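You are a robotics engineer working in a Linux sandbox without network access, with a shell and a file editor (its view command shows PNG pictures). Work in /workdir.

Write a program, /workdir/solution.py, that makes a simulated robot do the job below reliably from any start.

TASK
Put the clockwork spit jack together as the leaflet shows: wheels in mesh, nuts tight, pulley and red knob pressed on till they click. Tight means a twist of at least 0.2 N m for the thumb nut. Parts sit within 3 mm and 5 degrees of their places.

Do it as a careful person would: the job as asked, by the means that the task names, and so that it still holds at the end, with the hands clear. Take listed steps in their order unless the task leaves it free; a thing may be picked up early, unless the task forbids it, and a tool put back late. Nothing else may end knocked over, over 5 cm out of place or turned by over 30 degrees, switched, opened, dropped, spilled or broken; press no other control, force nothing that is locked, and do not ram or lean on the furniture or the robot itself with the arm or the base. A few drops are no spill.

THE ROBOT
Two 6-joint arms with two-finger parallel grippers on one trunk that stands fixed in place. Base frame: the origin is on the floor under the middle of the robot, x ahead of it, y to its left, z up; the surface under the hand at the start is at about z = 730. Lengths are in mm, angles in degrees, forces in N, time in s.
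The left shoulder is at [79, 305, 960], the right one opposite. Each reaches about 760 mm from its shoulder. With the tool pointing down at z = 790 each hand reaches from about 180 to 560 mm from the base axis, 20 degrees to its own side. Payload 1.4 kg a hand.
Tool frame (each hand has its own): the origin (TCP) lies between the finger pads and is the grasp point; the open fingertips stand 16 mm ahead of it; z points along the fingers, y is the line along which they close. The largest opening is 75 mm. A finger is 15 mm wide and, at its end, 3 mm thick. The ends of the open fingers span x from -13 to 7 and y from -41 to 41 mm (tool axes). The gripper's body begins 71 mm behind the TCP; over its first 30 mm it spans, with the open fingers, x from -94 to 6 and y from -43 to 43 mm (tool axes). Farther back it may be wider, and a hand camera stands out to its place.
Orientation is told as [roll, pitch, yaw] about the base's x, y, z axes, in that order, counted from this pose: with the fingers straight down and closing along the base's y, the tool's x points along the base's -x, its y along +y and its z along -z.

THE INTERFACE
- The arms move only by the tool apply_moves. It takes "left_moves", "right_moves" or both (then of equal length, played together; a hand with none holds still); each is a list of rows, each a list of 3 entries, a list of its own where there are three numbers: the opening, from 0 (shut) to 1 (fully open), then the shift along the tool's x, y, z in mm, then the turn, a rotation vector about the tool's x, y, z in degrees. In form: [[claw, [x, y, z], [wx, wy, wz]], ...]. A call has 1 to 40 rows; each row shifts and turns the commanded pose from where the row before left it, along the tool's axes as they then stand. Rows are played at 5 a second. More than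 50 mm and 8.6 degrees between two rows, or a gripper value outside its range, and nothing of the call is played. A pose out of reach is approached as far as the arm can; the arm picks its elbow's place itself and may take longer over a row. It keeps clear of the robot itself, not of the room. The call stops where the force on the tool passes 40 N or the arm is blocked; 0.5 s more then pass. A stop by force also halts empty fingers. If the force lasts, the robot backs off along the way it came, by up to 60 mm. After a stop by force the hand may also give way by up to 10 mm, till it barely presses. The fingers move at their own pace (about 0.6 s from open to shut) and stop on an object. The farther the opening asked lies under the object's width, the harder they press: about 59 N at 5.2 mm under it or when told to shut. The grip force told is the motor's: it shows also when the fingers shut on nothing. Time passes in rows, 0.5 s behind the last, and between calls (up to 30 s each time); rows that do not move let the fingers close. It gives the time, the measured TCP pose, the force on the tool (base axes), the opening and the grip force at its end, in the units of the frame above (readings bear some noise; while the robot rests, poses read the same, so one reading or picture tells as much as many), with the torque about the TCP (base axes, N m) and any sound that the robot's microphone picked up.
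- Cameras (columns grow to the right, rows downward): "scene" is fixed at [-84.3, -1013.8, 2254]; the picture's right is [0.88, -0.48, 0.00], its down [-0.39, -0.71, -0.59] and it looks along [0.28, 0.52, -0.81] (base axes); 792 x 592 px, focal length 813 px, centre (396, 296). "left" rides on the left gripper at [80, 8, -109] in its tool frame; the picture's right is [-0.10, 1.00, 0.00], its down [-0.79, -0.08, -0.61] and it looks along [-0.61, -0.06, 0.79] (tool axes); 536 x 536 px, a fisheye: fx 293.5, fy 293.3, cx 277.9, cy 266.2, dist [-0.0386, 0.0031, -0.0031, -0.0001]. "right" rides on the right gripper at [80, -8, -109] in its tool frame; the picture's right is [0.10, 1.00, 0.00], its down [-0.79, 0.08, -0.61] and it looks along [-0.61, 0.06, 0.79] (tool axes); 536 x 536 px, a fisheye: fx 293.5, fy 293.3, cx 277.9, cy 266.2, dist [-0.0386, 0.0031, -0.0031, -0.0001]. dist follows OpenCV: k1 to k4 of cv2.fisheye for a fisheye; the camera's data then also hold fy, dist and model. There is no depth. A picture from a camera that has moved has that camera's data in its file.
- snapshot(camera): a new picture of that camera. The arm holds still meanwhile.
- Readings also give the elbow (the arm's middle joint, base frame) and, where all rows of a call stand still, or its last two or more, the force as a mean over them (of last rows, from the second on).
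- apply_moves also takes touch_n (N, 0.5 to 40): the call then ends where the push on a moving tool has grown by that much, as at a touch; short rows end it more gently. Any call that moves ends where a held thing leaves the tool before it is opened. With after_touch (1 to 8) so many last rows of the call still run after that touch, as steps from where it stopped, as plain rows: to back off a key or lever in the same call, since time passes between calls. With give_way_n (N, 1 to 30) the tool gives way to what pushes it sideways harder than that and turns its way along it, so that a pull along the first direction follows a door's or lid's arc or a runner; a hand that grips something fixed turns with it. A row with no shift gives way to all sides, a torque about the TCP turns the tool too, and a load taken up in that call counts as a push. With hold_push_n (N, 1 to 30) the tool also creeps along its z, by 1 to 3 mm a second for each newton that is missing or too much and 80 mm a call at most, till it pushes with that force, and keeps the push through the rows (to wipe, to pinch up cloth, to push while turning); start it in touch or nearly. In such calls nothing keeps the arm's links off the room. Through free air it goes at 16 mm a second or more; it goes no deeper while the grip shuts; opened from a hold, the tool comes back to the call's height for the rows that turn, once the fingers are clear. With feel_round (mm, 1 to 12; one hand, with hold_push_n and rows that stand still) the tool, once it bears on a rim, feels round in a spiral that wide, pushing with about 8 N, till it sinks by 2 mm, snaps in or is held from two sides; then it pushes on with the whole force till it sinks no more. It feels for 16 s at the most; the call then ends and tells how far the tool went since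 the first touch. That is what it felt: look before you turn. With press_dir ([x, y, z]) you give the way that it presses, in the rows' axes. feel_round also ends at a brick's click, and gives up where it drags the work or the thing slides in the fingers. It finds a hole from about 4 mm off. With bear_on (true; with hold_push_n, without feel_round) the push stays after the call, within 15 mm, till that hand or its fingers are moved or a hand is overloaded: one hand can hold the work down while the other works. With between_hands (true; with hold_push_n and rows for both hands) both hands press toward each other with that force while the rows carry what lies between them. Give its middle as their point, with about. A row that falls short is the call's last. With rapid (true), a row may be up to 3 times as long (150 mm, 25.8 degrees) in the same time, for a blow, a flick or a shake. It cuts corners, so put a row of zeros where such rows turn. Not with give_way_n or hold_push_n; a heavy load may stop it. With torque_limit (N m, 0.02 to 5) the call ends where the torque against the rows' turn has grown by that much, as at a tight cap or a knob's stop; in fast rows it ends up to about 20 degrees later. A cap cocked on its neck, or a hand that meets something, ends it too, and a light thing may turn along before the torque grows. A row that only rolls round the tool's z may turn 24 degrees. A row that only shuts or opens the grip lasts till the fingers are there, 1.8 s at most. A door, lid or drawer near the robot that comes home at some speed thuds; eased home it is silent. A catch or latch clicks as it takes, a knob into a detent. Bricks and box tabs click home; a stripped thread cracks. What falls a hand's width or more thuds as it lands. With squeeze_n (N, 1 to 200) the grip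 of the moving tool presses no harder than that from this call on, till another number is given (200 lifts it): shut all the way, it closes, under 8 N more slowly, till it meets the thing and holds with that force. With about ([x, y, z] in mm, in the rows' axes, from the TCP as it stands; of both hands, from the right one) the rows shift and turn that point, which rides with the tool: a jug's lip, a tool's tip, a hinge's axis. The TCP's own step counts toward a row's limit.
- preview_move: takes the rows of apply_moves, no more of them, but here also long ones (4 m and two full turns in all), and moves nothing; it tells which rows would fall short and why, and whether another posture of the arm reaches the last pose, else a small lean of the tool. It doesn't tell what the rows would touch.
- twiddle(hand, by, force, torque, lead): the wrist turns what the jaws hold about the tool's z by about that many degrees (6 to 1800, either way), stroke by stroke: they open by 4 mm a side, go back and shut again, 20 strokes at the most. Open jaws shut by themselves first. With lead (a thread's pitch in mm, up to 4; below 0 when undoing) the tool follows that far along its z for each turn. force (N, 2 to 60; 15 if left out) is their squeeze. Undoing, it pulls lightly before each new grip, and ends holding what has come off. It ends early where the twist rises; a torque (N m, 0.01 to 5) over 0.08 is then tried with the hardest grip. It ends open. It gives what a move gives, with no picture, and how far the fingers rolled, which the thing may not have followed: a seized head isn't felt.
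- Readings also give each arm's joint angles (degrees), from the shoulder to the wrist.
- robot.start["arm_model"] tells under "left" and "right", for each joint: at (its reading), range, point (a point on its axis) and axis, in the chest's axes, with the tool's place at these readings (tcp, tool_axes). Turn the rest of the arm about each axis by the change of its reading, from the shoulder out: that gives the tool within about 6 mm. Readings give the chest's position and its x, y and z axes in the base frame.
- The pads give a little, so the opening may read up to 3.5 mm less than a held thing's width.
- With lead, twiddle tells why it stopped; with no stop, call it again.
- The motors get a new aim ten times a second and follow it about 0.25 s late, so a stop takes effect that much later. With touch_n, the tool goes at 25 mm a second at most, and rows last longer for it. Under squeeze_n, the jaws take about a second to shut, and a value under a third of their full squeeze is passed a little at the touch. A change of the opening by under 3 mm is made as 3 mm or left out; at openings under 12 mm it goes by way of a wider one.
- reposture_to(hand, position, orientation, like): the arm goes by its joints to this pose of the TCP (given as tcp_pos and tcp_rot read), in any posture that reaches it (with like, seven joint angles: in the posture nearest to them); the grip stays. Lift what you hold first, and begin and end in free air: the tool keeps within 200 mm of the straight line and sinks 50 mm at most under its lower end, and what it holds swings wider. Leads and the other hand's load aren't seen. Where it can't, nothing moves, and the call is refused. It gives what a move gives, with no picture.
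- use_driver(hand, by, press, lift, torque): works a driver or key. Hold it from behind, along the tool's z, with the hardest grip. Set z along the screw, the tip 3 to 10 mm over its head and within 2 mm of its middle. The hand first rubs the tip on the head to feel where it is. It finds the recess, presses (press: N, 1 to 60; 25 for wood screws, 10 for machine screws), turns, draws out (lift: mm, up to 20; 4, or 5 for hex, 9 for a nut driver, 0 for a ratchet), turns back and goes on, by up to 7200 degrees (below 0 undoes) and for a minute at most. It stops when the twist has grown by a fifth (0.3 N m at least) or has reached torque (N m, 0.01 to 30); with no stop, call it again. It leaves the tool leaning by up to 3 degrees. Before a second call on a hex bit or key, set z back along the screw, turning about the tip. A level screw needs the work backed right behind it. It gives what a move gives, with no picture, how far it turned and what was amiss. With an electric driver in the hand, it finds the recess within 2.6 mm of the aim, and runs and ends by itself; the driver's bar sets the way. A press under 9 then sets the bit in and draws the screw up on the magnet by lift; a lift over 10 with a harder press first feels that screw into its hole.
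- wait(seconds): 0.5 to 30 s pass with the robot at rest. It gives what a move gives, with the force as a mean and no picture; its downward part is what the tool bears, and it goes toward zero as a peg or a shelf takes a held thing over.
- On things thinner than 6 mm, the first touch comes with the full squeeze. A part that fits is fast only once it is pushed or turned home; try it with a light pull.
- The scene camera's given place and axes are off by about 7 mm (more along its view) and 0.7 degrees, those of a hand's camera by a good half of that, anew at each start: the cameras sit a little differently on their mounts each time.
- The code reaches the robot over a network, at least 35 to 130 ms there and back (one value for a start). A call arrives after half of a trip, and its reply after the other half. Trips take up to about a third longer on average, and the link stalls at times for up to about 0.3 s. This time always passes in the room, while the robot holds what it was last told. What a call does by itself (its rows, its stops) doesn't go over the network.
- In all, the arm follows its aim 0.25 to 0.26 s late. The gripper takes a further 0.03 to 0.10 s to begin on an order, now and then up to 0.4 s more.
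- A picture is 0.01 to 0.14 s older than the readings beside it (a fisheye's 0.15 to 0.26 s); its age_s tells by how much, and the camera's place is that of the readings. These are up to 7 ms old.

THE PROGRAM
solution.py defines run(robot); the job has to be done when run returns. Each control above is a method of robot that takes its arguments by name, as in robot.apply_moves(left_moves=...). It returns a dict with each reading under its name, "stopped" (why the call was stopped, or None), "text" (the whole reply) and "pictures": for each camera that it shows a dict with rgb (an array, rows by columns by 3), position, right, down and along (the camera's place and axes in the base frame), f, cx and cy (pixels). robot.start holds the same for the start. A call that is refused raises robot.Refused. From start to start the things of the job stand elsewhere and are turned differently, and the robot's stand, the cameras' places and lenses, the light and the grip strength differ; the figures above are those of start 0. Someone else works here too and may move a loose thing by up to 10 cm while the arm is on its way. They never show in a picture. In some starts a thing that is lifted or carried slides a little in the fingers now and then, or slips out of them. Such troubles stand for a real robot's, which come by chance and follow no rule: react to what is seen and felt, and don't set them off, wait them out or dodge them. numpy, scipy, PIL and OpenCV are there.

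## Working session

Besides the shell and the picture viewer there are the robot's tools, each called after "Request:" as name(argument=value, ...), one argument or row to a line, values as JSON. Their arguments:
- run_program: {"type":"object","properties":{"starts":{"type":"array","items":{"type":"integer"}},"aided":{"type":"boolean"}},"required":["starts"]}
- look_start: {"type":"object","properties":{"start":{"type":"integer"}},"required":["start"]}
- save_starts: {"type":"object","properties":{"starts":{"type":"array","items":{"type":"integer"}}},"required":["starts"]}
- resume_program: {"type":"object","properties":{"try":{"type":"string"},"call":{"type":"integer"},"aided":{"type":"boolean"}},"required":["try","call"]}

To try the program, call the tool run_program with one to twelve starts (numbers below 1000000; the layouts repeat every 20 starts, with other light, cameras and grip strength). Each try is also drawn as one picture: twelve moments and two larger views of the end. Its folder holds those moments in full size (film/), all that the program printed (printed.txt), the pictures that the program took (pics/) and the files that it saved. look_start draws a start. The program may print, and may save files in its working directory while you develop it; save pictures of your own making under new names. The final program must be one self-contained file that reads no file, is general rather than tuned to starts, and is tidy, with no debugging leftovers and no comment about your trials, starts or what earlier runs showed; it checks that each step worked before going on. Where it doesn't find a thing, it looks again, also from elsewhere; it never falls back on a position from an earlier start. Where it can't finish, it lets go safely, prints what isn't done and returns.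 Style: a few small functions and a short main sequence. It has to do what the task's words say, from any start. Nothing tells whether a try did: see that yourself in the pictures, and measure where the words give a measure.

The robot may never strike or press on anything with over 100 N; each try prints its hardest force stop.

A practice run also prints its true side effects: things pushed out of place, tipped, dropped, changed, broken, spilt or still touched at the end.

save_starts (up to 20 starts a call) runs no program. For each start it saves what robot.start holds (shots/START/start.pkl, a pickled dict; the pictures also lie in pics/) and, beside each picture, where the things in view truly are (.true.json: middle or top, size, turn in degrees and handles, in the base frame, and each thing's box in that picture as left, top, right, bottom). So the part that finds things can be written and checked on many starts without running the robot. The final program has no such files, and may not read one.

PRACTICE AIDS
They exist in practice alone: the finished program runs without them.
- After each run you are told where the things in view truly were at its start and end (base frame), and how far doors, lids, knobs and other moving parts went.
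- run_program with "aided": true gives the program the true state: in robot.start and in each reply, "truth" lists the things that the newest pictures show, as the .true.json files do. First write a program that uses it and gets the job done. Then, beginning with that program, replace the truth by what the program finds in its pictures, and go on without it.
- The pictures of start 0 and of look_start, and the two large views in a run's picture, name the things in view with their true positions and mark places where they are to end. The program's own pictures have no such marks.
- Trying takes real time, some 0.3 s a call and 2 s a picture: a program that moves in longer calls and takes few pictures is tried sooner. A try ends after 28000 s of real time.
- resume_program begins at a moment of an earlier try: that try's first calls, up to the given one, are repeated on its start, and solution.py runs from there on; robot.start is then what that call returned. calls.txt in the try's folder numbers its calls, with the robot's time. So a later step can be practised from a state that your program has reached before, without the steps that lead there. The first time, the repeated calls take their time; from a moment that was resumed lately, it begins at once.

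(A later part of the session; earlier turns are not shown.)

```bash
cd /workdir && cat src/75_seat* src/80_main* src/90_run*
```

```text
# ---------------------------------------------------------------- putting parts on their pegs

HOME = 2.7     # a part that comes this near to its height is down
TIGHT = 0.42   # the twist on a nut to go for, with the wrist's friction


def seat_pose(frame_pose, seat, yaw=0.0):
    return frame_pose @ pose([*seat.at, seat.height], turn(UP, yaw))


def seat_stop(bench, seat):
    poses = np.concatenate([seat_pose(bench.frame.T, seat, yaw) @ seat.kind.twins for yaw in seat.yaws])
    return Stop(poses, 0.0, bench.relief().rise(seat.kind.shape, poses[0]), True)


def jack_in(bench, view, without=None):
    """The frame's pose as one view shows it; a part to do without counts only as being in the way."""
    jack, blockers = bench.jack(without), [without.body] if without else []
    trust = trust_about(bench.frame.T, view.T, [1.5, 1.5, 1.5, 0.3, 0.3, 0.3])
    spread = np.linalg.inv(trust) + np.diag(np.square([5, 5, 0, 0, 0, 3]))
    T, share, _ = fit(jack, bench.frame.T, [view], np.linalg.inv(spread), (6, 4, 3, 2, 1.5, 1, 1, 0.7, 0.7), blockers)
    say('jack', round(share, 2), gap(T, bench.frame.T))
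    snap(view, bench.frame.middle, 130, [(jack, T), *blockers], f'jack {share:.2f}')
    if share < 0.32:
        bench.frame.sure = False
        raise Stuck("the frame isn't where it was")
    return T


def follow_jack(bench, view, without=None):
    """Takes over where a view shows the jack to stand, but not how high or aslant; gives the pose as seen."""
    seen = jack_in(bench, view, without)
    bench.move_jack(nudged(bench.frame.T, gap(seen, bench.frame.T) * [1, 1, 0, 0, 0, 1]))
    return seen


def height_over(bench, thing, views):
    """How much higher a part on the jack sits than it should, the share of its edges that the views show there, and its pose."""
    for view in views:
        view.T = bench.frame.T @ inverse(jack_in(bench, view, thing)) @ view.T
    bodies, spread = bench.bodies_near(thing.middle, thing), np.array([0.7, 0.7, 1.5, 0.7, 0.7, 3])
    fits = [fit(thing.shape, raised(thing.T, height), views, spread, (2, 1.5, 1, 0.7), bodies) for height in range(0, 13, 3)]
    T, share, _ = max(fits, key=lambda found: found[1] - (found[0] - thing.T)[2, 3] / 300)
    say('height', thing.kind.name, len(views), [(round(f[1], 2), (f[0] - thing.T)[2, 3].round(1)) for f in fits], gap(T, thing.T))
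    snap(views[0], thing.middle, thing.shape.radius + 25, [(thing.shape, T)], f'seated {share:.2f}')
    return carry(T - thing.T, thing.shape.corners)[:, 2].max(), share, T


def check_seat(bench, thing, view):
    """Makes sure that a part sits where it is taken to, looking again where the view leaves doubt."""
    height, share, T = height_over(bench, thing, [view])
    if height > HOME - 0.5 or share < 0.3:
        height, share, T = height_over(bench, thing, look_round(bench, thing.middle, 170))
    if share < 0.2:
        bench.things.remove(thing)
        bench.lost[thing.kind] = thing.middle
        raise Stuck(f"the {thing.kind.name} isn't on its peg")
    if height > HOME:
        thing.T, thing.sure, thing.seat = T, True, thing.seat if thing.kind is nut else None
        raise Stuck(f"the {thing.kind.name} sits too high")


def hover(bench, arm, seat):
    """Hangs a held part over its peg and measures both; gives the pose that it is to end in."""
    stop, goal = next_stop(bench, arm, [seat_stop(bench, seat)])
    place = inverse(bench.frame.T) @ goal
    bench.go(arm, raised(goal, stop.rise) @ inverse(arm.held))
    view = arm.look()
    in_hand(arm, view)
    arm.thing.T = arm.part
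    return seat.kind.nearest(follow_jack(bench, view, arm.thing) @ place, arm.part)


def tap_in(arm, seat, goal):
    """Taps a part on its peg's tip, each time at the likeliest place, till it slips over it; gives its offset from the goal then."""
    tip, errors = raised(goal, seat.lead), np.stack(np.meshgrid(*[np.arange(-6, 6.1, 0.5)] * 3, indexing="ij"), -1)
    along = errors @ unit(tip[:3, 3] - (arm.tool() @ arm.mount())[:3, 3])    # a camera errs most along its line of sight
    odds = (1 + ((errors ** 2).sum(-1) - along ** 2) / 6 + along ** 2 / 24) ** -3.5
    aside = 0.0
    for _ in range(round(20 / seat.catch ** 2) + 8):
        rim = (odds * errors[..., 2]).sum() / odds.sum()
        wish = errors[:, :, 0, :2].reshape(-1, 2)[cv2.GaussianBlur(odds.sum(2), (0, 0), 2).argmax()] + aside
        steer(arm, tip, [*wish, rim + 4])
        arm.settle(pose([*wish, rim + 3]) @ tip @ inverse(arm.held), 1.0, arm.held[:3, 3], 2)
        at = steer(arm, tip, [*wish, rim - 5], 2)
        if at[2] < rim - 1.5:
            at = steer(arm, tip, [*at[:2], rim - 9], 2)
        caught, below = 0.9 * np.exp(-((errors - at)[..., :2] ** 2).sum(-1) ** 2 / seat.catch ** 4) + 0.003, errors[..., 2] - at[2]
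        inside = odds * caught * (1 + (np.minimum(below, 7) - seat.sink) ** 2 / 3) ** -3
        odds = odds * (1 - caught) * (1 + below ** 2 / 3) ** -3
        say('tap', wish, round(rim, 1), at, arm.force, (inside.sum() / odds.sum()).round(2))
        if inside.sum() > 4 * odds.sum():
            return at + seat.lead * UP
        aside = 2.5 * (inside.sum() > 0.5 * odds.sum() and not aside)    # where it may be in, a tap beside the hole tells the tip's height
        odds += inside
    raise Stuck(f"the {seat.kind.name} doesn't find its peg")


def slide_home(arm, goal, at):
    """Lowers a part along its peg; where it catches, a toothed one is turned to and fro and any other shifted."""
    toothed = arm.thing.kind in (large_wheel, small_wheel, fly)
    for k in range(13):
        twist = (-1) ** k * 8 * ((k + 1) // 2 % 3) if toothed else 0
        aside, turned = turn(UP, 135 * k)[:2, 0] * min(2 * k, 4) * (not toothed), goal @ pose(R=turn(UP, twist))
        for height in np.r_[np.arange(at[2] - (12 if k == 0 else 5), 6, -12), -4 if k == 0 else -2]:
            at = steer(arm, turned, [*0.7 * at[:2] + aside, height])
            say('slide', twist, aside, round(height), at, gap(arm.part, goal)[3:], arm.force)
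            if at[2] > height + 4:
                break
        if at[2] < HOME and (k > 2 or arm.thing.kind is not bridge):
            return
    raise Stuck(f"the {arm.thing.kind.name} doesn't go home")


def press_home(arm, goal, at):
    """Presses a part on, harder and harder, till it clicks."""
    for arm.push in range(6, 31, 3):
        at = steer(arm, goal, at - UP)
        say('press', arm.push, at, arm.force)
        if arm.clicked:
            return
    raise Stuck(f"the {arm.thing.kind.name} doesn't click")


def mount(bench, arm, seat):
    """Puts the part in a hand on its seat; a nut only on top of its thread."""
    thing, goal = arm.thing, hover(bench, arm, seat)
    at = tap_in(arm, seat, goal)
    if seat.kind in (pulley, knob):
        press_home(arm, goal, at)
    elif seat.kind is not nut:
        slide_home(arm, goal, at)
    say('end', gap(arm.part, goal))
    yaw = heading((inverse(bench.frame.T) @ arm.part)[:3, 0]) if len(seat.yaws) > 1 else seat.yaws[0]
    let_go(bench, arm, raised(seat_pose(bench.frame.T, seat, yaw), (seat.lead - seat.sink) * (seat.kind is nut)))
    thing.seat = seat
    check_seat(bench, thing, arm.look())


def sweep(bench, arm, thing):
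    """The longest run of free tool poses that grip a nut and go clockwise round it, 8 degrees apart."""
    grip, turns = pose([0, 0, 9.5], FINGERS_DOWN) @ pose([0, 0, -9.5]), np.arange(0, 720, 8)
    poses = np.array([thing.T @ pose(R=turn(UP, -angle)) @ grip for angle in turns])
    free = (arm.ease(poses) > 5) & (bench.relief(without=thing).hand_room(poses, 36) > 1.0)
    ends = np.flatnonzero(np.diff(np.r_[0, free, 0])).reshape(-1, 2)
    first, last = ends[np.diff(ends).argmax()] if len(ends) else (0, 0)
    return poses[first:min(last, first + 30)]


def twist_on(arm, thing):
    """The torque about a nut's axis that the hand bears."""
    return arm.torque[2] + np.cross(arm.tool()[:3, 3] - thing.T[:3, 3], arm.force)[2] / 1000


def regrip(arm, poses, squeeze):
    """Turns the open hand back through the poses and shuts it at the first."""
    here = np.argmin([np.linalg.norm(arm.solve(T) - arm.joints) for T in poses])
    arm.follow([arm.solve(T) for T in poses[here::-1]], free=True)
    arm.settle(poses[0], 1.5, tries=2)
    arm.grip(0, squeeze_n=squeeze)
    if abs(arm.width - 24.5) > 3.5:
        raise Stuck("the fingers missed the nut")


def ease_off(arm):
    arm.relax()
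    arm.grip(35)


def tighten(arm, thing, poses):
    """Turns a nut on by small steps, feeling the twist; tells whether it is tight."""
    regrip(arm, poses, 60)
    twists = []
    for angle in range(4, min(8 * len(poses), 81), 4):
        arm.follow([arm.solve(nudged(poses[0], np.r_[0, 0, 0, -angle * UP], thing.T[:3, 3]))])
        twists.append(twist_on(arm, thing))
        if twists[-1] > TIGHT:
            break
    say('tighten', np.round(twists, 2).tolist())
    ease_off(arm)
    return min(twists[-2:]) > 0.75 * TIGHT


def screw_down(bench, thing):
    """Spins a nut down its thread, stroke by stroke, and tightens it."""
    arm = max(bench.arms, key=lambda arm: len(sweep(bench, arm, thing)) - np.linalg.norm(arm.tool()[:3, 3] - thing.middle) / 100)
    if len(poses := sweep(bench, arm, thing)) < 6:
        raise Stuck("there is no room to turn a nut")
    bench.go(arm, raised(poses[len(poses) // 2], 30), 35)
    follow_jack(bench, arm.look())
    poses, turned = sweep(bench, arm, thing), 0
    arm.settle(raised(poses[len(poses) // 2], 15), 1.5)
    arm.move(poses[len(poses) // 2], 4)
    while turned < 12 * 360:
        regrip(arm, poses, 25)
        stopped = arm.follow([arm.solve(raised(T, -1.5 - k / 45)) for k, T in enumerate(poses)], torque_limit=0.15)
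        stroke = 8 * np.argmin([np.linalg.norm(arm.solve(T) - arm.joints) for T in poses]) + 8
        say('stroke', turned, stroke, stopped, (arm.tool() - poses[0])[:3, 3], arm.force, twist_on(arm, thing).round(2))
        ease_off(arm)
        turned += stroke
        thing.T = raised(thing.T, -min(stroke / 360, thing.T[2, 3] - seat_pose(bench.frame.T, thing.seat)[2, 3]))
        poses = sweep(bench, arm, thing)
        if (stopped or turned > 7 * 360) and tighten(arm, thing, poses):
            thing.T = seat_pose(bench.frame.T, thing.seat)
            arm.move(raised(arm.tool(), 30), 6)
            return check_seat(bench, thing, arm.look())
    raise Stuck("a nut doesn't come tight")
# ---------------------------------------------------------------- the job

TRIES = 12    # for each step


def whole_jack():
    return Shape(FRAME.placed(pose()), *[seat.kind.shape.placed(seat_pose(pose(), seat, seat.yaws[0])) for seat in SEATS])


def footing(T, point):
    """How far a point lies outside the frame's plate, with the frame at T."""
    return np.linalg.norm(np.maximum(np.abs(carry(inverse(T), point)[:2]) - FRAME.corners.max(0)[:2], 0))


def in_the_way(bench, site):
    """A loose part that would lie too near the jack on this site to be taken up with ease."""
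    for thing in bench.loose:
        distance = footing(site, thing.middle) - thing.shape.radius
        if distance < 100:
            plain = taking(bench, bench.relief(), thing.kind, thing.T @ thing.kind.twins)[0].min()
            beside = taking(bench, Relief([bench.mat, Thing(whole_jack(), site), *bench.loose]), thing.kind, thing.T @ thing.kind.twins)[0].min()
            if distance < 12 or beside > plain + REGRASP:
                return thing


def choose_site(bench):
    """The frame's place for the work: on the bare table within easy reach of both hands, with few parts in the way."""
    sites = [pose([x, y, TABLE_TOP], turn(UP, heading(bench.mat.T[:3, 0]) - 90)) for x in range(280, 351, 5) for y in range(-60, 61, 10)]
    sites = [T for T in sites if 70 - TABLE_HALF[0] < carry(inverse(bench.mat.T), T[:3, 3])[0] < -195]
    return min(sites, key=lambda T: np.linalg.norm(T[:2, 3] - SITE) / 60
               + sum(np.clip((60 - footing(T, thing.middle)) / 30, 0, 1) for thing in bench.loose))


def bring_frame(bench):
    """Clears a place in front of the robot and carries the frame there."""
    site = choose_site(bench)
    while thing := in_the_way(bench, site):
        stops = list(rests(thing, free_spots(bench, thing), False))
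        aside = Stop(np.concatenate([stop.poses for stop in stops]), np.concatenate([stop.extra for stop in stops]), 25, False)
        arm = fetch(bench, lambda: thing, aside)
        put_down(bench, arm, next_stop(bench, arm, [aside])[1])
    yaws = np.arange(0, 360, 15)
    poses = np.array([site @ pose(R=turn(UP, yaw)) for yaw in yaws])
    free = (bench.relief(bench.frame).room(poses, FRAME.skin(6.0)) > 4) | (yaws % 180 == 0)
    goal = Stop(poses[free], np.where(yaws % 180, 3 * REGRASP + np.abs(wrap(yaws, 180)) / 10, yaws / 90)[free], 45, False)
    while min(frame.apart(bench.frame.T, T) @ np.array([1, 4]) for T in poses[::12]) > 40:
        arm = fetch(bench, lambda: bench.frame, goal)
        put_down(bench, arm, next_stop(bench, arm, [goal])[1])
        follow_jack(bench, arm.look())


def part_for(bench, seat):
    """The handiest loose part for a seat."""
    if not any(thing.kind is seat.kind for thing in bench.loose):
        search(bench, seat.kind)
    place = seat_pose(bench.frame.T, seat)[:3, 3]
    return min((thing for thing in bench.loose if thing.kind is seat.kind), key=lambda thing: np.linalg.norm(thing.middle - place))


def fill(bench, seat):
    """Puts a part on a seat and makes it fast."""
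    if not any(thing.seat == seat for thing in bench.seated):
        mount(bench, fetch(bench, lambda: part_for(bench, seat), seat_stop(bench, seat)), seat)
    if seat.kind is nut:
        screw_down(bench, next(thing for thing in bench.seated if thing.seat == seat))


def persist(bench, step, *arguments):
    """Does a step, beginning anew with empty hands where something goes amiss."""
    for arm in bench.arms:
        arm.wish, arm.shunned = None, []
    for tries in range(TRIES):
        try:
            if tries:
                recover(bench)
            return step(bench, *arguments)
        except Stuck as trouble:
            say('TROUBLE', trouble)
            if tries == TRIES - 1:
                raise
def run(robot):
    bench = Bench(robot)
    try:
        get_bearings(bench)
        persist(bench, bring_frame)
        for seat in SEATS:
            persist(bench, fill, seat)
    except (Stuck, robot.Refused) as trouble:
        print(f"Not done, as {trouble}:", ", ".join(seat.kind.name for seat in SEATS if seat not in [thing.seat for thing in bench.seated]))
        with suppress(Stuck):
            recover(bench)
    for arm in bench.arms:
        with suppress(Stuck):
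            bench.park(arm)
```

```bash
cd /workdir && cat src/60_bench* src/62_look*
```

```text
# ---------------------------------------------------------------- what stands where, and ways round it

STRIDE = np.array([0.22, 0.22, 0.2, 0.16, 0.14, 0.13])    # rows for each degree of a joint
SAFE_HEIGHT = 822    # over any loose part
GAPS = np.array([14, 10, 7])    # by how much the fingers may open wider than a part


class Thing:
    def __init__(self, shape, T, kind=None):
        self.shape, self.T, self.kind, self.seat, self.sure = shape, T, kind, None, False

    @property
    def middle(self):
        return carry(self.T, self.shape.middle)

    @property
    def body(self):
        return self.shape, self.T


class Relief:
    """The height of whatever stands on each square millimetre of the table, also as if all things were fatter."""
    FAT, LOW, SIZE = np.array([0, 1, 2, 3, 5, 8, 12, 20], np.float32), np.array([150, -800]), np.array([750, 1600])

    def __init__(self, things):
        top = np.full(self.SIZE, TABLE_TOP, np.float32)
        for thing in things:
            points = carry(thing.T, thing.shape.skin(1.0 if thing.shape.radius < 200 else 2.0))
            np.maximum.at(top.reshape(-1), self.cells(points), points[:, 2])
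        top, self.tops = cv2.morphologyEx(top, cv2.MORPH_CLOSE, np.ones((5, 5))), []
        for grown in range(int(self.FAT[-1]) + 1):
            self.tops += [top.reshape(-1)] * (grown in self.FAT)
            top = cv2.dilate(top, cv2.getStructuringElement(cv2.MORPH_RECT if grown % 5 in (1, 3) else cv2.MORPH_CROSS, (3, 3)))

    def cells(self, points):
        i, j = (np.clip(points[..., k] - (self.LOW[k] - 0.5), 0, self.SIZE[k] - 1).astype(np.int32) for k in (0, 1))
        return i * self.SIZE[1] + j

    def room(self, poses, points):
        """How far the points keep off everything, at each of the poses."""
        rooms = []
        for part in np.array_split(poses.astype(np.float32), len(poses) // 200 + 1):
            placed = carry_all(part, points.astype(np.float32))
            cells = self.cells(placed)
            rooms.append(np.max([np.minimum((placed[..., 2] - top[cells]).min(1), fat) for top, fat in zip(self.tops, self.FAT)], 0))
        return np.concatenate(rooms)

    def hand_room(self, poses, opening, load=None):
        """The same for a hand with its load, which is a shape and its pose in the tool's axes."""
        tips, rest = hand_points(round(opening))
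        if load:
            tips = np.vstack([tips, carry(load[1], load[0].skin(4.0))])
        return np.minimum(self.room(poses, tips), self.room(poses, rest) - 5)

    def opening_at(self, tool, width):
        """How wide to open the fingers round a part so as to leave them most room."""
        return max(np.minimum(width + GAPS, 75), key=lambda opening: self.hand_room(tool[None], opening)[0] + opening / 8)

    def rise(self, shape, T):
        """How far a thing at this pose has to go up to hang clear of everything."""
        points = carry(T, shape.skin(2.0))
        return max(20, (self.tops[2][self.cells(points)] - points[:, 2]).max() + 8)


@cache
def hand_points(opening):
    """Close-set points on the fingers' ends, and wide-set ones on the rest of the hand."""
    backs = [np.linspace([-26, side * (opening / 2 + 4), -12.6], [-92, side * (opening / 2 + 12), -62], 10) for side in (1, -1)]
    fine, coarse = fingers(opening).skin(3.5), np.vstack([fingers(opening).skin(9.0), WRIST.skin(16.0), *backs])
    return fine[fine[:, 2] > -14], coarse[(coarse[:, 2] < -14) & (coarse[:, 2] > -200)]


def eased(arm, T):
    """T, or where the arm can't reach it the nearest pose drawn in and leaning outward."""
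    outward = unit((T[:3, 3] - arm.base) * [1, 1, 0])
    tries = np.array([nudged(T, np.r_[-k * outward, np.cross(outward, UP) * k / 2]) for k in range(0, 80, 4)])
    return tries[np.argmax(arm.ease(tries) > 1)]


class Bench:
    """The robot's picture of the table."""

    def __init__(self, robot):
        self.arms = [Arm(robot, "left"), Arm(robot, "right")]
        self.mat, self.frame = Thing(MAT_SHAPE, pose([490, 0, MAT_TOP])), Thing(FRAME, None, frame)
        self.things, self.lost, self.known = [Thing(UNSEEN, pose())], {}, (None, None)

    @property
    def seated(self):
        return [thing for thing in self.things if thing.seat]

    @property
    def loose(self):
        return [thing for thing in self.things if not thing.seat and thing is not self.frame]

    @property
    def missing(self):
        """The kinds of which not all parts have been found."""
        needed, found = [seat.kind for seat in SEATS], [thing.kind for thing in self.things]
        return [kind for kind in dict.fromkeys(needed) if found.count(kind) < needed.count(kind)]

    def bodies_near(self, point, without=None, reach=110):
        return [t.body for t in self.things if t is not without and np.linalg.norm(t.middle - point) < reach + t.shape.radius]

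    def floors(self, point):
        """The heights of what a part may rest on there."""
        outside = (np.abs(carry(inverse(self.mat.T), point)[:2]) - MAT_SHAPE.corners.max(0)[:2]).max()
        return [MAT_TOP] * int(outside < 20) + [TABLE_TOP] * int(outside > -30)

    def jack(self, without=None):
        """The frame and what sits on it, as one shape."""
        return Shape(*[thing.shape.placed(inverse(self.frame.T) @ thing.T) for thing in [self.frame, *self.seated] if thing is not without])

    def move_jack(self, T):
        shift = T @ inverse(self.frame.T)
        for thing in [self.frame, *self.seated]:
            thing.T = shift @ thing.T

    def relief(self, without=None):
        things = [self.mat, Thing(LEAFLET, self.mat.T), Thing(PLATFORM, pose())] + [t for t in self.things if t is not without]
        mark = b"".join(t.T.tobytes() for t in things)
        if self.known[0] != mark:
            self.known = mark, Relief(things)
        return self.known[1]

    def route(self, arm, goal, opening):
        """A free path of joint angles to the goal: straight if it is near, else over the top."""
        relief, here = self.relief(), arm.tool()
        need = min(14, *relief.hand_room(np.array([here, goal]), opening, arm.load) - 1.0)
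        outline = np.vstack([fingers(75).corners, *([carry(arm.held, arm.thing.shape.corners)] if arm.thing else [])])
        safe = SAFE_HEIGHT * (np.linalg.norm((goal - here)[:2, 3]) > 50)
        perch, best = pose(arm.base + [330, 0, 40], leaning(0, 25)), (min(need, 2), None)
        for between, height in product(([], [perch]), (safe, 840, 870, 900, 930, 970)):
            try:
                over = [eased(arm, raised(T, max(0, height - carry(T, outline)[:, 2].min()))) for T in (here, goal)]
                stops = [arm.joints, *arm.line(over[0], start=here)][:1 if over[0][2, 3] < here[2, 3] + 1 else None]
                stops += [arm.solve(T) for T in between + over[1:]] + (arm.line(goal, start=over[1]) if over[1][2, 3] > goal[2, 3] + 1 else [])
            except Stuck:
                continue
            path = [q for a, b in zip(stops, stops[1:]) for q in np.linspace(a, b, int(np.abs(b - a) @ STRIDE) + 2)[1:]]
            poses = np.array([arm.tool(q) for a, b in zip(stops[:1] + path, path) for q in ((2 * a + b) / 3, (a + 2 * b) / 3, b)])
            room = relief.hand_room(poses, opening, arm.load).min()
            if room >= need:
                return path
            best = max(best, (room, path), key=lambda pair: pair[0])
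        if best[1] is None:
            raise Stuck("there is no free way for the hand")
        return best[1]

    def travel(self, arm, goal, opening=None):
        for _ in range(3):
            path = self.route(arm, goal, max(arm.width, opening or 0))
            arm.follow(path + path[-1:], None if opening is None else opening / 75, free=True)
            if np.linalg.norm(gap(arm.tool(), goal) * [1, 1, 1, 3, 3, 3]) < 25:
                return
        raise Stuck("the arm doesn't get to its place")

    def park(self, arm):
        """Takes a hand out of the other's way, if it isn't there."""
        side = np.sign(arm.base[1])
        goal = pose([300, side * 470, 930], leaning(side * 20, 10))
        if np.linalg.norm(gap(arm.tool(), goal)) > 30:
            self.travel(arm, goal)

    def go(self, arm, goal, opening=None):
        """Takes a hand to the goal through free air."""
        self.park(self.arms[arm is self.arms[0]])
        self.travel(arm, goal, opening)

    def look_at(self, arm, target, offset, roll=0):
        """A list with a picture of the target, taken as near as can be to the place that lies off it by offset; empty if there is none."""
        inward, poses, costs = unit((arm.base - target) * [1, 1, 0]), [], []
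        for pull, rise, twist, aside in product(range(0, 161, 40), (0, 40, 80), range(-120, 121, 30), (5, 20, 35)):
            eye = target + offset + pull * inward + rise * UP
            R = leaning(heading(-inward) + twist, 0)
            R = swing(R @ turn([0, 1, 0], aside - 36)[:, 2], unit(target - eye)) @ R
            poses.append(pose(eye - R @ arm.lens[:3, 3], R))
            costs.append(pull + 1.5 * rise + abs(aside - 20) + abs(twist - roll) / 3)
        poses, ease = np.array(poses), arm.ease(np.array(poses))
        order = [k for k in np.argsort(costs + 400 / np.maximum(ease, 1)) if ease[k] > 6][:60]
        for T in poses[order][self.relief().hand_room(poses[order], 75) > 11][:5] if order else []:
            with suppress(Stuck):
                self.go(arm, T, opening=75)
                return [arm.look()]
        return []
# ---------------------------------------------------------------- finding things

SURE, LIKELY = 30, 14    # merits of a match
ROUND_FRAME = [((-120, 120, 250), -60), ((-220, 0, 200), 0), ((-100, -60, 260), 60), ((-40, 200, 230), 60), ((-200, 150, 330), -30), ((-60, 40, 240), -90)]


def overlaps(kind, T, bodies):
    """Whether a part at this pose would lie inside one of the bodies."""
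    points = carry(T, kind.shape.skin(4.0))
    return any((shape.distance(carry(inverse(B), points)) < -1).mean() > 0.08 for shape, B in bodies)


def squared(T, views):
    """The ratchet's pose, turned by whole teeth till its square hole lies as the views show it."""
    flat, corners = np.add.outer(np.arange(-8, 8.1, 0.4), 1j * np.arange(-8, 8.1, 0.4)), 0
    for view in views:
        seen = fit(RATCHET, T, [view], np.array([1.5, 1.5, 1, 0.5, 0.5, 1]), (2, 1.5, 1, 0.7))[0]
        face = np.dstack([flat.real, flat.imag, np.full(flat.shape, 9.0 * (carry(inverse(T), view.eye)[2] > 4.5))])
        grey = sample(view.rgb, view.project(carry(seen, face))).mean(2)
        hollow = np.abs(grey - np.median(grey[np.abs(flat) > 5.5])) * (np.abs(flat) < 6)
        hollow = np.minimum(hollow, np.median(hollow[np.abs(flat) < 3]))
        offset = flat - np.average(flat, weights=hollow ** 2 + 1e-9)
        corners -= (hollow * np.exp(4j * np.angle(offset) - (np.abs(offset) - 3.7) ** 2 / 1.6)).sum()
    return T @ pose(R=turn(UP, 30 * round(np.angle(corners, deg=True) / 120)))


def examine(bench, kind, point, views):
    """How much speaks for a part that lies anyhow near a point, and its pose."""
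    views, bodies = best_views(views, point), bench.bodies_near(point)
    floors = [MAT_TOP + BLOCKS[2]] * (kind is bridge) + bench.floors(point)
    merit, T = recognise(kind, attitudes(kind), point, floors, views, bodies) if views else (0, None)
    if T is None or overlaps(kind, T, bodies + [(MAT_SHAPE, raised(bench.mat.T, -2)), (LEAFLET, bench.mat.T)]):
        return 0, None
    T = raised(T, max(0, TABLE_TOP - carry(T, kind.shape.corners)[:, 2].min()))
    return merit, squared(T, views) if kind is ratchet else kind.nearest(T, pose()) if kind is pillar else T


def confirm(bench, thing, views):
    """How much speaks for a thing lying about as it did, and its pose now."""
    R = np.array([turn(UP, angle) @ thing.T[:3, :3] for angle in (0, -5, 5, -10, 10)])
    merit, T = recognise(thing.kind, R, thing.middle, [carry(thing.T, thing.shape.corners)[:, 2].min()], views, bench.bodies_near(thing.middle, thing))
    return (0, None) if T is None else (merit, thing.kind.nearest(T, thing.T))


def guesses_from(bench, views, clear):
    """For each heap in the views that is so clear, the best match of each missing kind: its rough merit, kind and middle."""
    grid = carry(bench.mat.T, np.stack(np.meshgrid(np.arange(-330, 125, 3), np.arange(-550, 551, 3), [0], indexing="ij"), -1)[:, :, 0])
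    heaps, found = clutter(views, grid, [bench.mat.body] + [thing.body for thing in bench.things]), []
    peaks = (heaps == cv2.dilate(heaps, np.ones((7, 7)))) & (heaps > clear)
    for centre in grid[1:-1, 1:-1][peaks[1:-1, 1:-1]] + 13 * UP:
        bodies = bench.bodies_near(centre)
        if all(shape.distance(carry(inverse(T), centre - np.outer([0, 6, 20], UP))).min() > 9 for shape, T in bodies):
            clues = [Evidence(view, centre, bodies) for view in best_views(views, centre)]
            for kind in bench.missing if clues else []:
                poses, scores = matches(kind, attitudes(kind), bench.floors(centre), clues)
                found.append((0.55 * scores[0], kind, carry(poses[0], kind.shape.middle)))
    return found


def take_stock(bench, views, guesses, least):
    """Adds those of the missing parts that the views show near the guesses, the surest first."""
    queue = [(*guess, None, None) for guess in guesses]
    while queue := sorted((entry for entry in queue if entry[0] > least and entry[1] in bench.missing), key=lambda entry: entry[0]):
        merit, kind, point, T, neighbours = queue.pop()
        bodies = bench.bodies_near(point, reach=45)
        if neighbours == len(bodies):
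            bench.things.append(Thing(kind.shape, T, kind))
            bench.things[-1].sure = upright(T, 2) and merit > SURE
            say('found', kind.name, round(merit), point, round(angle_between(T[:3, 2], UP)))
        elif all(shape.distance(carry(inverse(B), point[None]))[0] > 2 for shape, B in bodies):
            merit, T = examine(bench, kind, point, views)
            if T is not None:
                point = carry(T, kind.shape.middle)
                queue.append((merit, kind, point, T, len(bench.bodies_near(point, reach=45))))


def review(bench, views):
    """Forgets the loose parts that the views show to be gone."""
    for thing in bench.loose:
        near = [view for view in best_views(views, thing.middle, 4) if np.linalg.norm(view.eye - thing.middle) < 320]
        if len(near) > 1 and sum(view.sees(thing.middle[None], bench.bodies_near(thing.middle, thing))[0] for view in near) > 1:
            merit = confirm(bench, thing, near)[0]
            say('review', thing.kind.name, round(merit))
            if merit < LIKELY:
                bench.things.remove(thing)


def survey(bench, depths):
    """Pictures of the whole length of the mat, at these distances beyond its middle."""
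    views = []
    for arm in bench.arms[::-1]:
        side = np.sign(arm.base[1])
        for row, y in enumerate((70, 250, 430)):
            for column, x in enumerate(depths[::(-1) ** row]):
                for aside in (-100, 100)[::(-1) ** column]:
                    views += bench.look_at(arm, carry(bench.mat.T, [x, side * y, 0]), np.array([-60 if aside * x > 0 else 20, side * aside, 215]))
    return views


def look_round(bench, point, height):
    """Pictures of a point from four sides."""
    arm = min(bench.arms, key=lambda arm: np.linalg.norm(arm.base - point))
    outward = heading(point - arm.base)
    offsets = [turn(UP, outward + angle) @ [0.55 * height, 0, height] for angle in (30, 120, 210, 300)]
    return [steadied(view, bench.mat) for offset in offsets for view in bench.look_at(arm, point, offset)]


def inspect(bench, thing):
    """Looks closely at a part whose pose is in doubt."""
    views = look_round(bench, thing.middle, 160)
    bench.things.remove(thing)
    merit, T = examine(bench, thing.kind, thing.middle, views)
    if merit > LIKELY:
        merit, T = max((merit, T), examine(bench, thing.kind, carry(T, thing.shape.middle), views), key=lambda found: found[0])
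    say('inspect', thing.kind.name, round(merit), T is not None and (thing.kind.apart(T, thing.T), round(angle_between(T[:3, 2], UP))))
    snap(views[0], thing.middle, thing.shape.radius + 25, [(thing.shape, thing.T if T is None else T)], f'inspect {merit:.0f}')
    if merit < LIKELY:
        bench.lost[thing.kind] = thing.middle
        raise Stuck(f"the {thing.kind.name} isn't where it was")
    thing.T, thing.sure = T, True
    bench.things.append(thing)


def find_jack(bench):
    """Looks for the frame, with all that sits on it, round the place where it last was."""
    kind, middle = Kind("jack", bench.jack(), frame.weight, [], [0]), bench.frame.middle
    views, tried = look_round(bench, middle, 260), []
    for x, y in product(range(-110, 111, 55), repeat=2):
        clues = [Evidence(view, middle + [x, y, 0], (), cell_for(kind)) for view in views]
        poses, scores = matches(kind, attitudes(kind), (MAT_TOP, TABLE_TOP), clues)
        tried.append((scores[0], poses[0]))
    fits = [fit(kind.shape, T, views, np.array([6, 6, 6, 3, 3, 4]), (6, 4, 3, 2, 1.5, 1, 1)) for _, T in sorted(tried, key=lambda pair: -pair[0])[:5]]
    T, share, _ = max(fits, key=lambda found: found[1])
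    say('find jack', [round(f[1], 2) for f in fits], gap(T, bench.frame.T))
    snap(views[0], carry(T, FRAME.middle), 140, [(kind.shape, T)], f'refound {share:.2f}')
    if share < 0.3:
        raise Stuck("the frame is nowhere to be seen")
    bench.move_jack(level(T, min(MAT_TOP, TABLE_TOP, key=lambda floor: abs(floor - T[2, 3]))) if upright(T, 2) else T)
    bench.frame.sure = True


def search(bench, kind):
    """Looks for a part: round the place where it was lost, then all over the table."""
    views, count = [], len([thing for thing in bench.things if thing.kind is kind])
    stages = [(lambda: look_round(bench, np.r_[bench.lost.pop(kind)[:2], MAT_TOP], 215), 0.5, SURE)] * (kind in bench.lost)
    for look, clear, least in stages + [(lambda: [steadied(view, bench.mat) for view in survey(bench, (-230, -100, 60))], 0.58, SURE), (list, 0.4, LIKELY)]:
        views += look()
        review(bench, views)
        take_stock(bench, views, guesses_from(bench, views, clear), least)
        if len([thing for thing in bench.things if thing.kind is kind]) > count:
            return
    raise Stuck(f"a {kind.name} is nowhere to be seen")


def recalibrate(bench, views, sightings):
    calibrate(bench.arms, sightings)
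    for view in views:
        view.arm.own(view, view.q, view.width)


def first_sight(bench):
    """Finds each camera's place on its mount, and about where the frame stands."""
    best = (None, 0.0)
    for x, y in (540, 60), (560, 220), (640, 0):
        for arm in bench.arms:
            side = np.sign(arm.base[1])
            for view in bench.look_at(arm, np.array([x, side * y, MAT_TOP]), np.array([-170, side * 120, 290])):
                arm.grip(15)
                find_mount(arm, [view, arm.look()])
                best = max(best, find_frame(arm.own(view, view.q, view.width)), key=lambda found: found[1])
        if best[1] > 0.4:
            return best[0][:3, 3]
    raise Stuck("the frame is nowhere to be seen")


def get_bearings(bench):
    """Calibrates the arms and their cameras on the frame and the mat, and takes stock of the parts."""
    target, views = first_sight(bench) + 20 * UP, []
    for arm, (offset, roll) in product(bench.arms, ROUND_FRAME):
        side = np.sign(arm.base[1])
        views += bench.look_at(arm, target, np.multiply(offset, [1, side, 1]), roll * side)
    found = [(view, T, information) for view in views for T, share, information in [find_frame(view)] if share > 0.4]
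    found = [(view, T, information) for view, T, information in found if sum(T[:3, 0] @ other[:3, 0] for _, other, _ in found) > 0]
    if len(found) < 4:
        raise Stuck("the frame doesn't show clearly")
    bench.frame.T = level(found[0][1], MAT_TOP)
    recalibrate(bench, views, [Sighting(view, bench.frame, inverse(view.T) @ T, information) for view, T, information in found])
    recalibrate(bench, views, sightings_of(bench.frame, views))
    bench.mat.T = find_mat(views, bench.frame.T[:3, 3])[0]
    views += survey(bench, (-100, 60))
    for _ in range(2):
        near = [view for view in views if np.linalg.norm(view.eye - bench.frame.middle) < 400]
        recalibrate(bench, views, sightings_of(bench.frame, near) + sightings_of(bench.mat, views, [bench.frame.body]))
    for arm in bench.arms:
        arm.white = white_of([view for view in views if view.arm is arm][-6:], bench.mat)
    bench.things, bench.frame.sure, views = [bench.frame], True, [steadied(view, bench.mat) for view in views]
    take_stock(bench, views, [(np.inf, bridge, carry(bench.mat.T, BLOCKS))], SURE)
    take_stock(bench, views, guesses_from(bench, views, 0.58), LIKELY)
```

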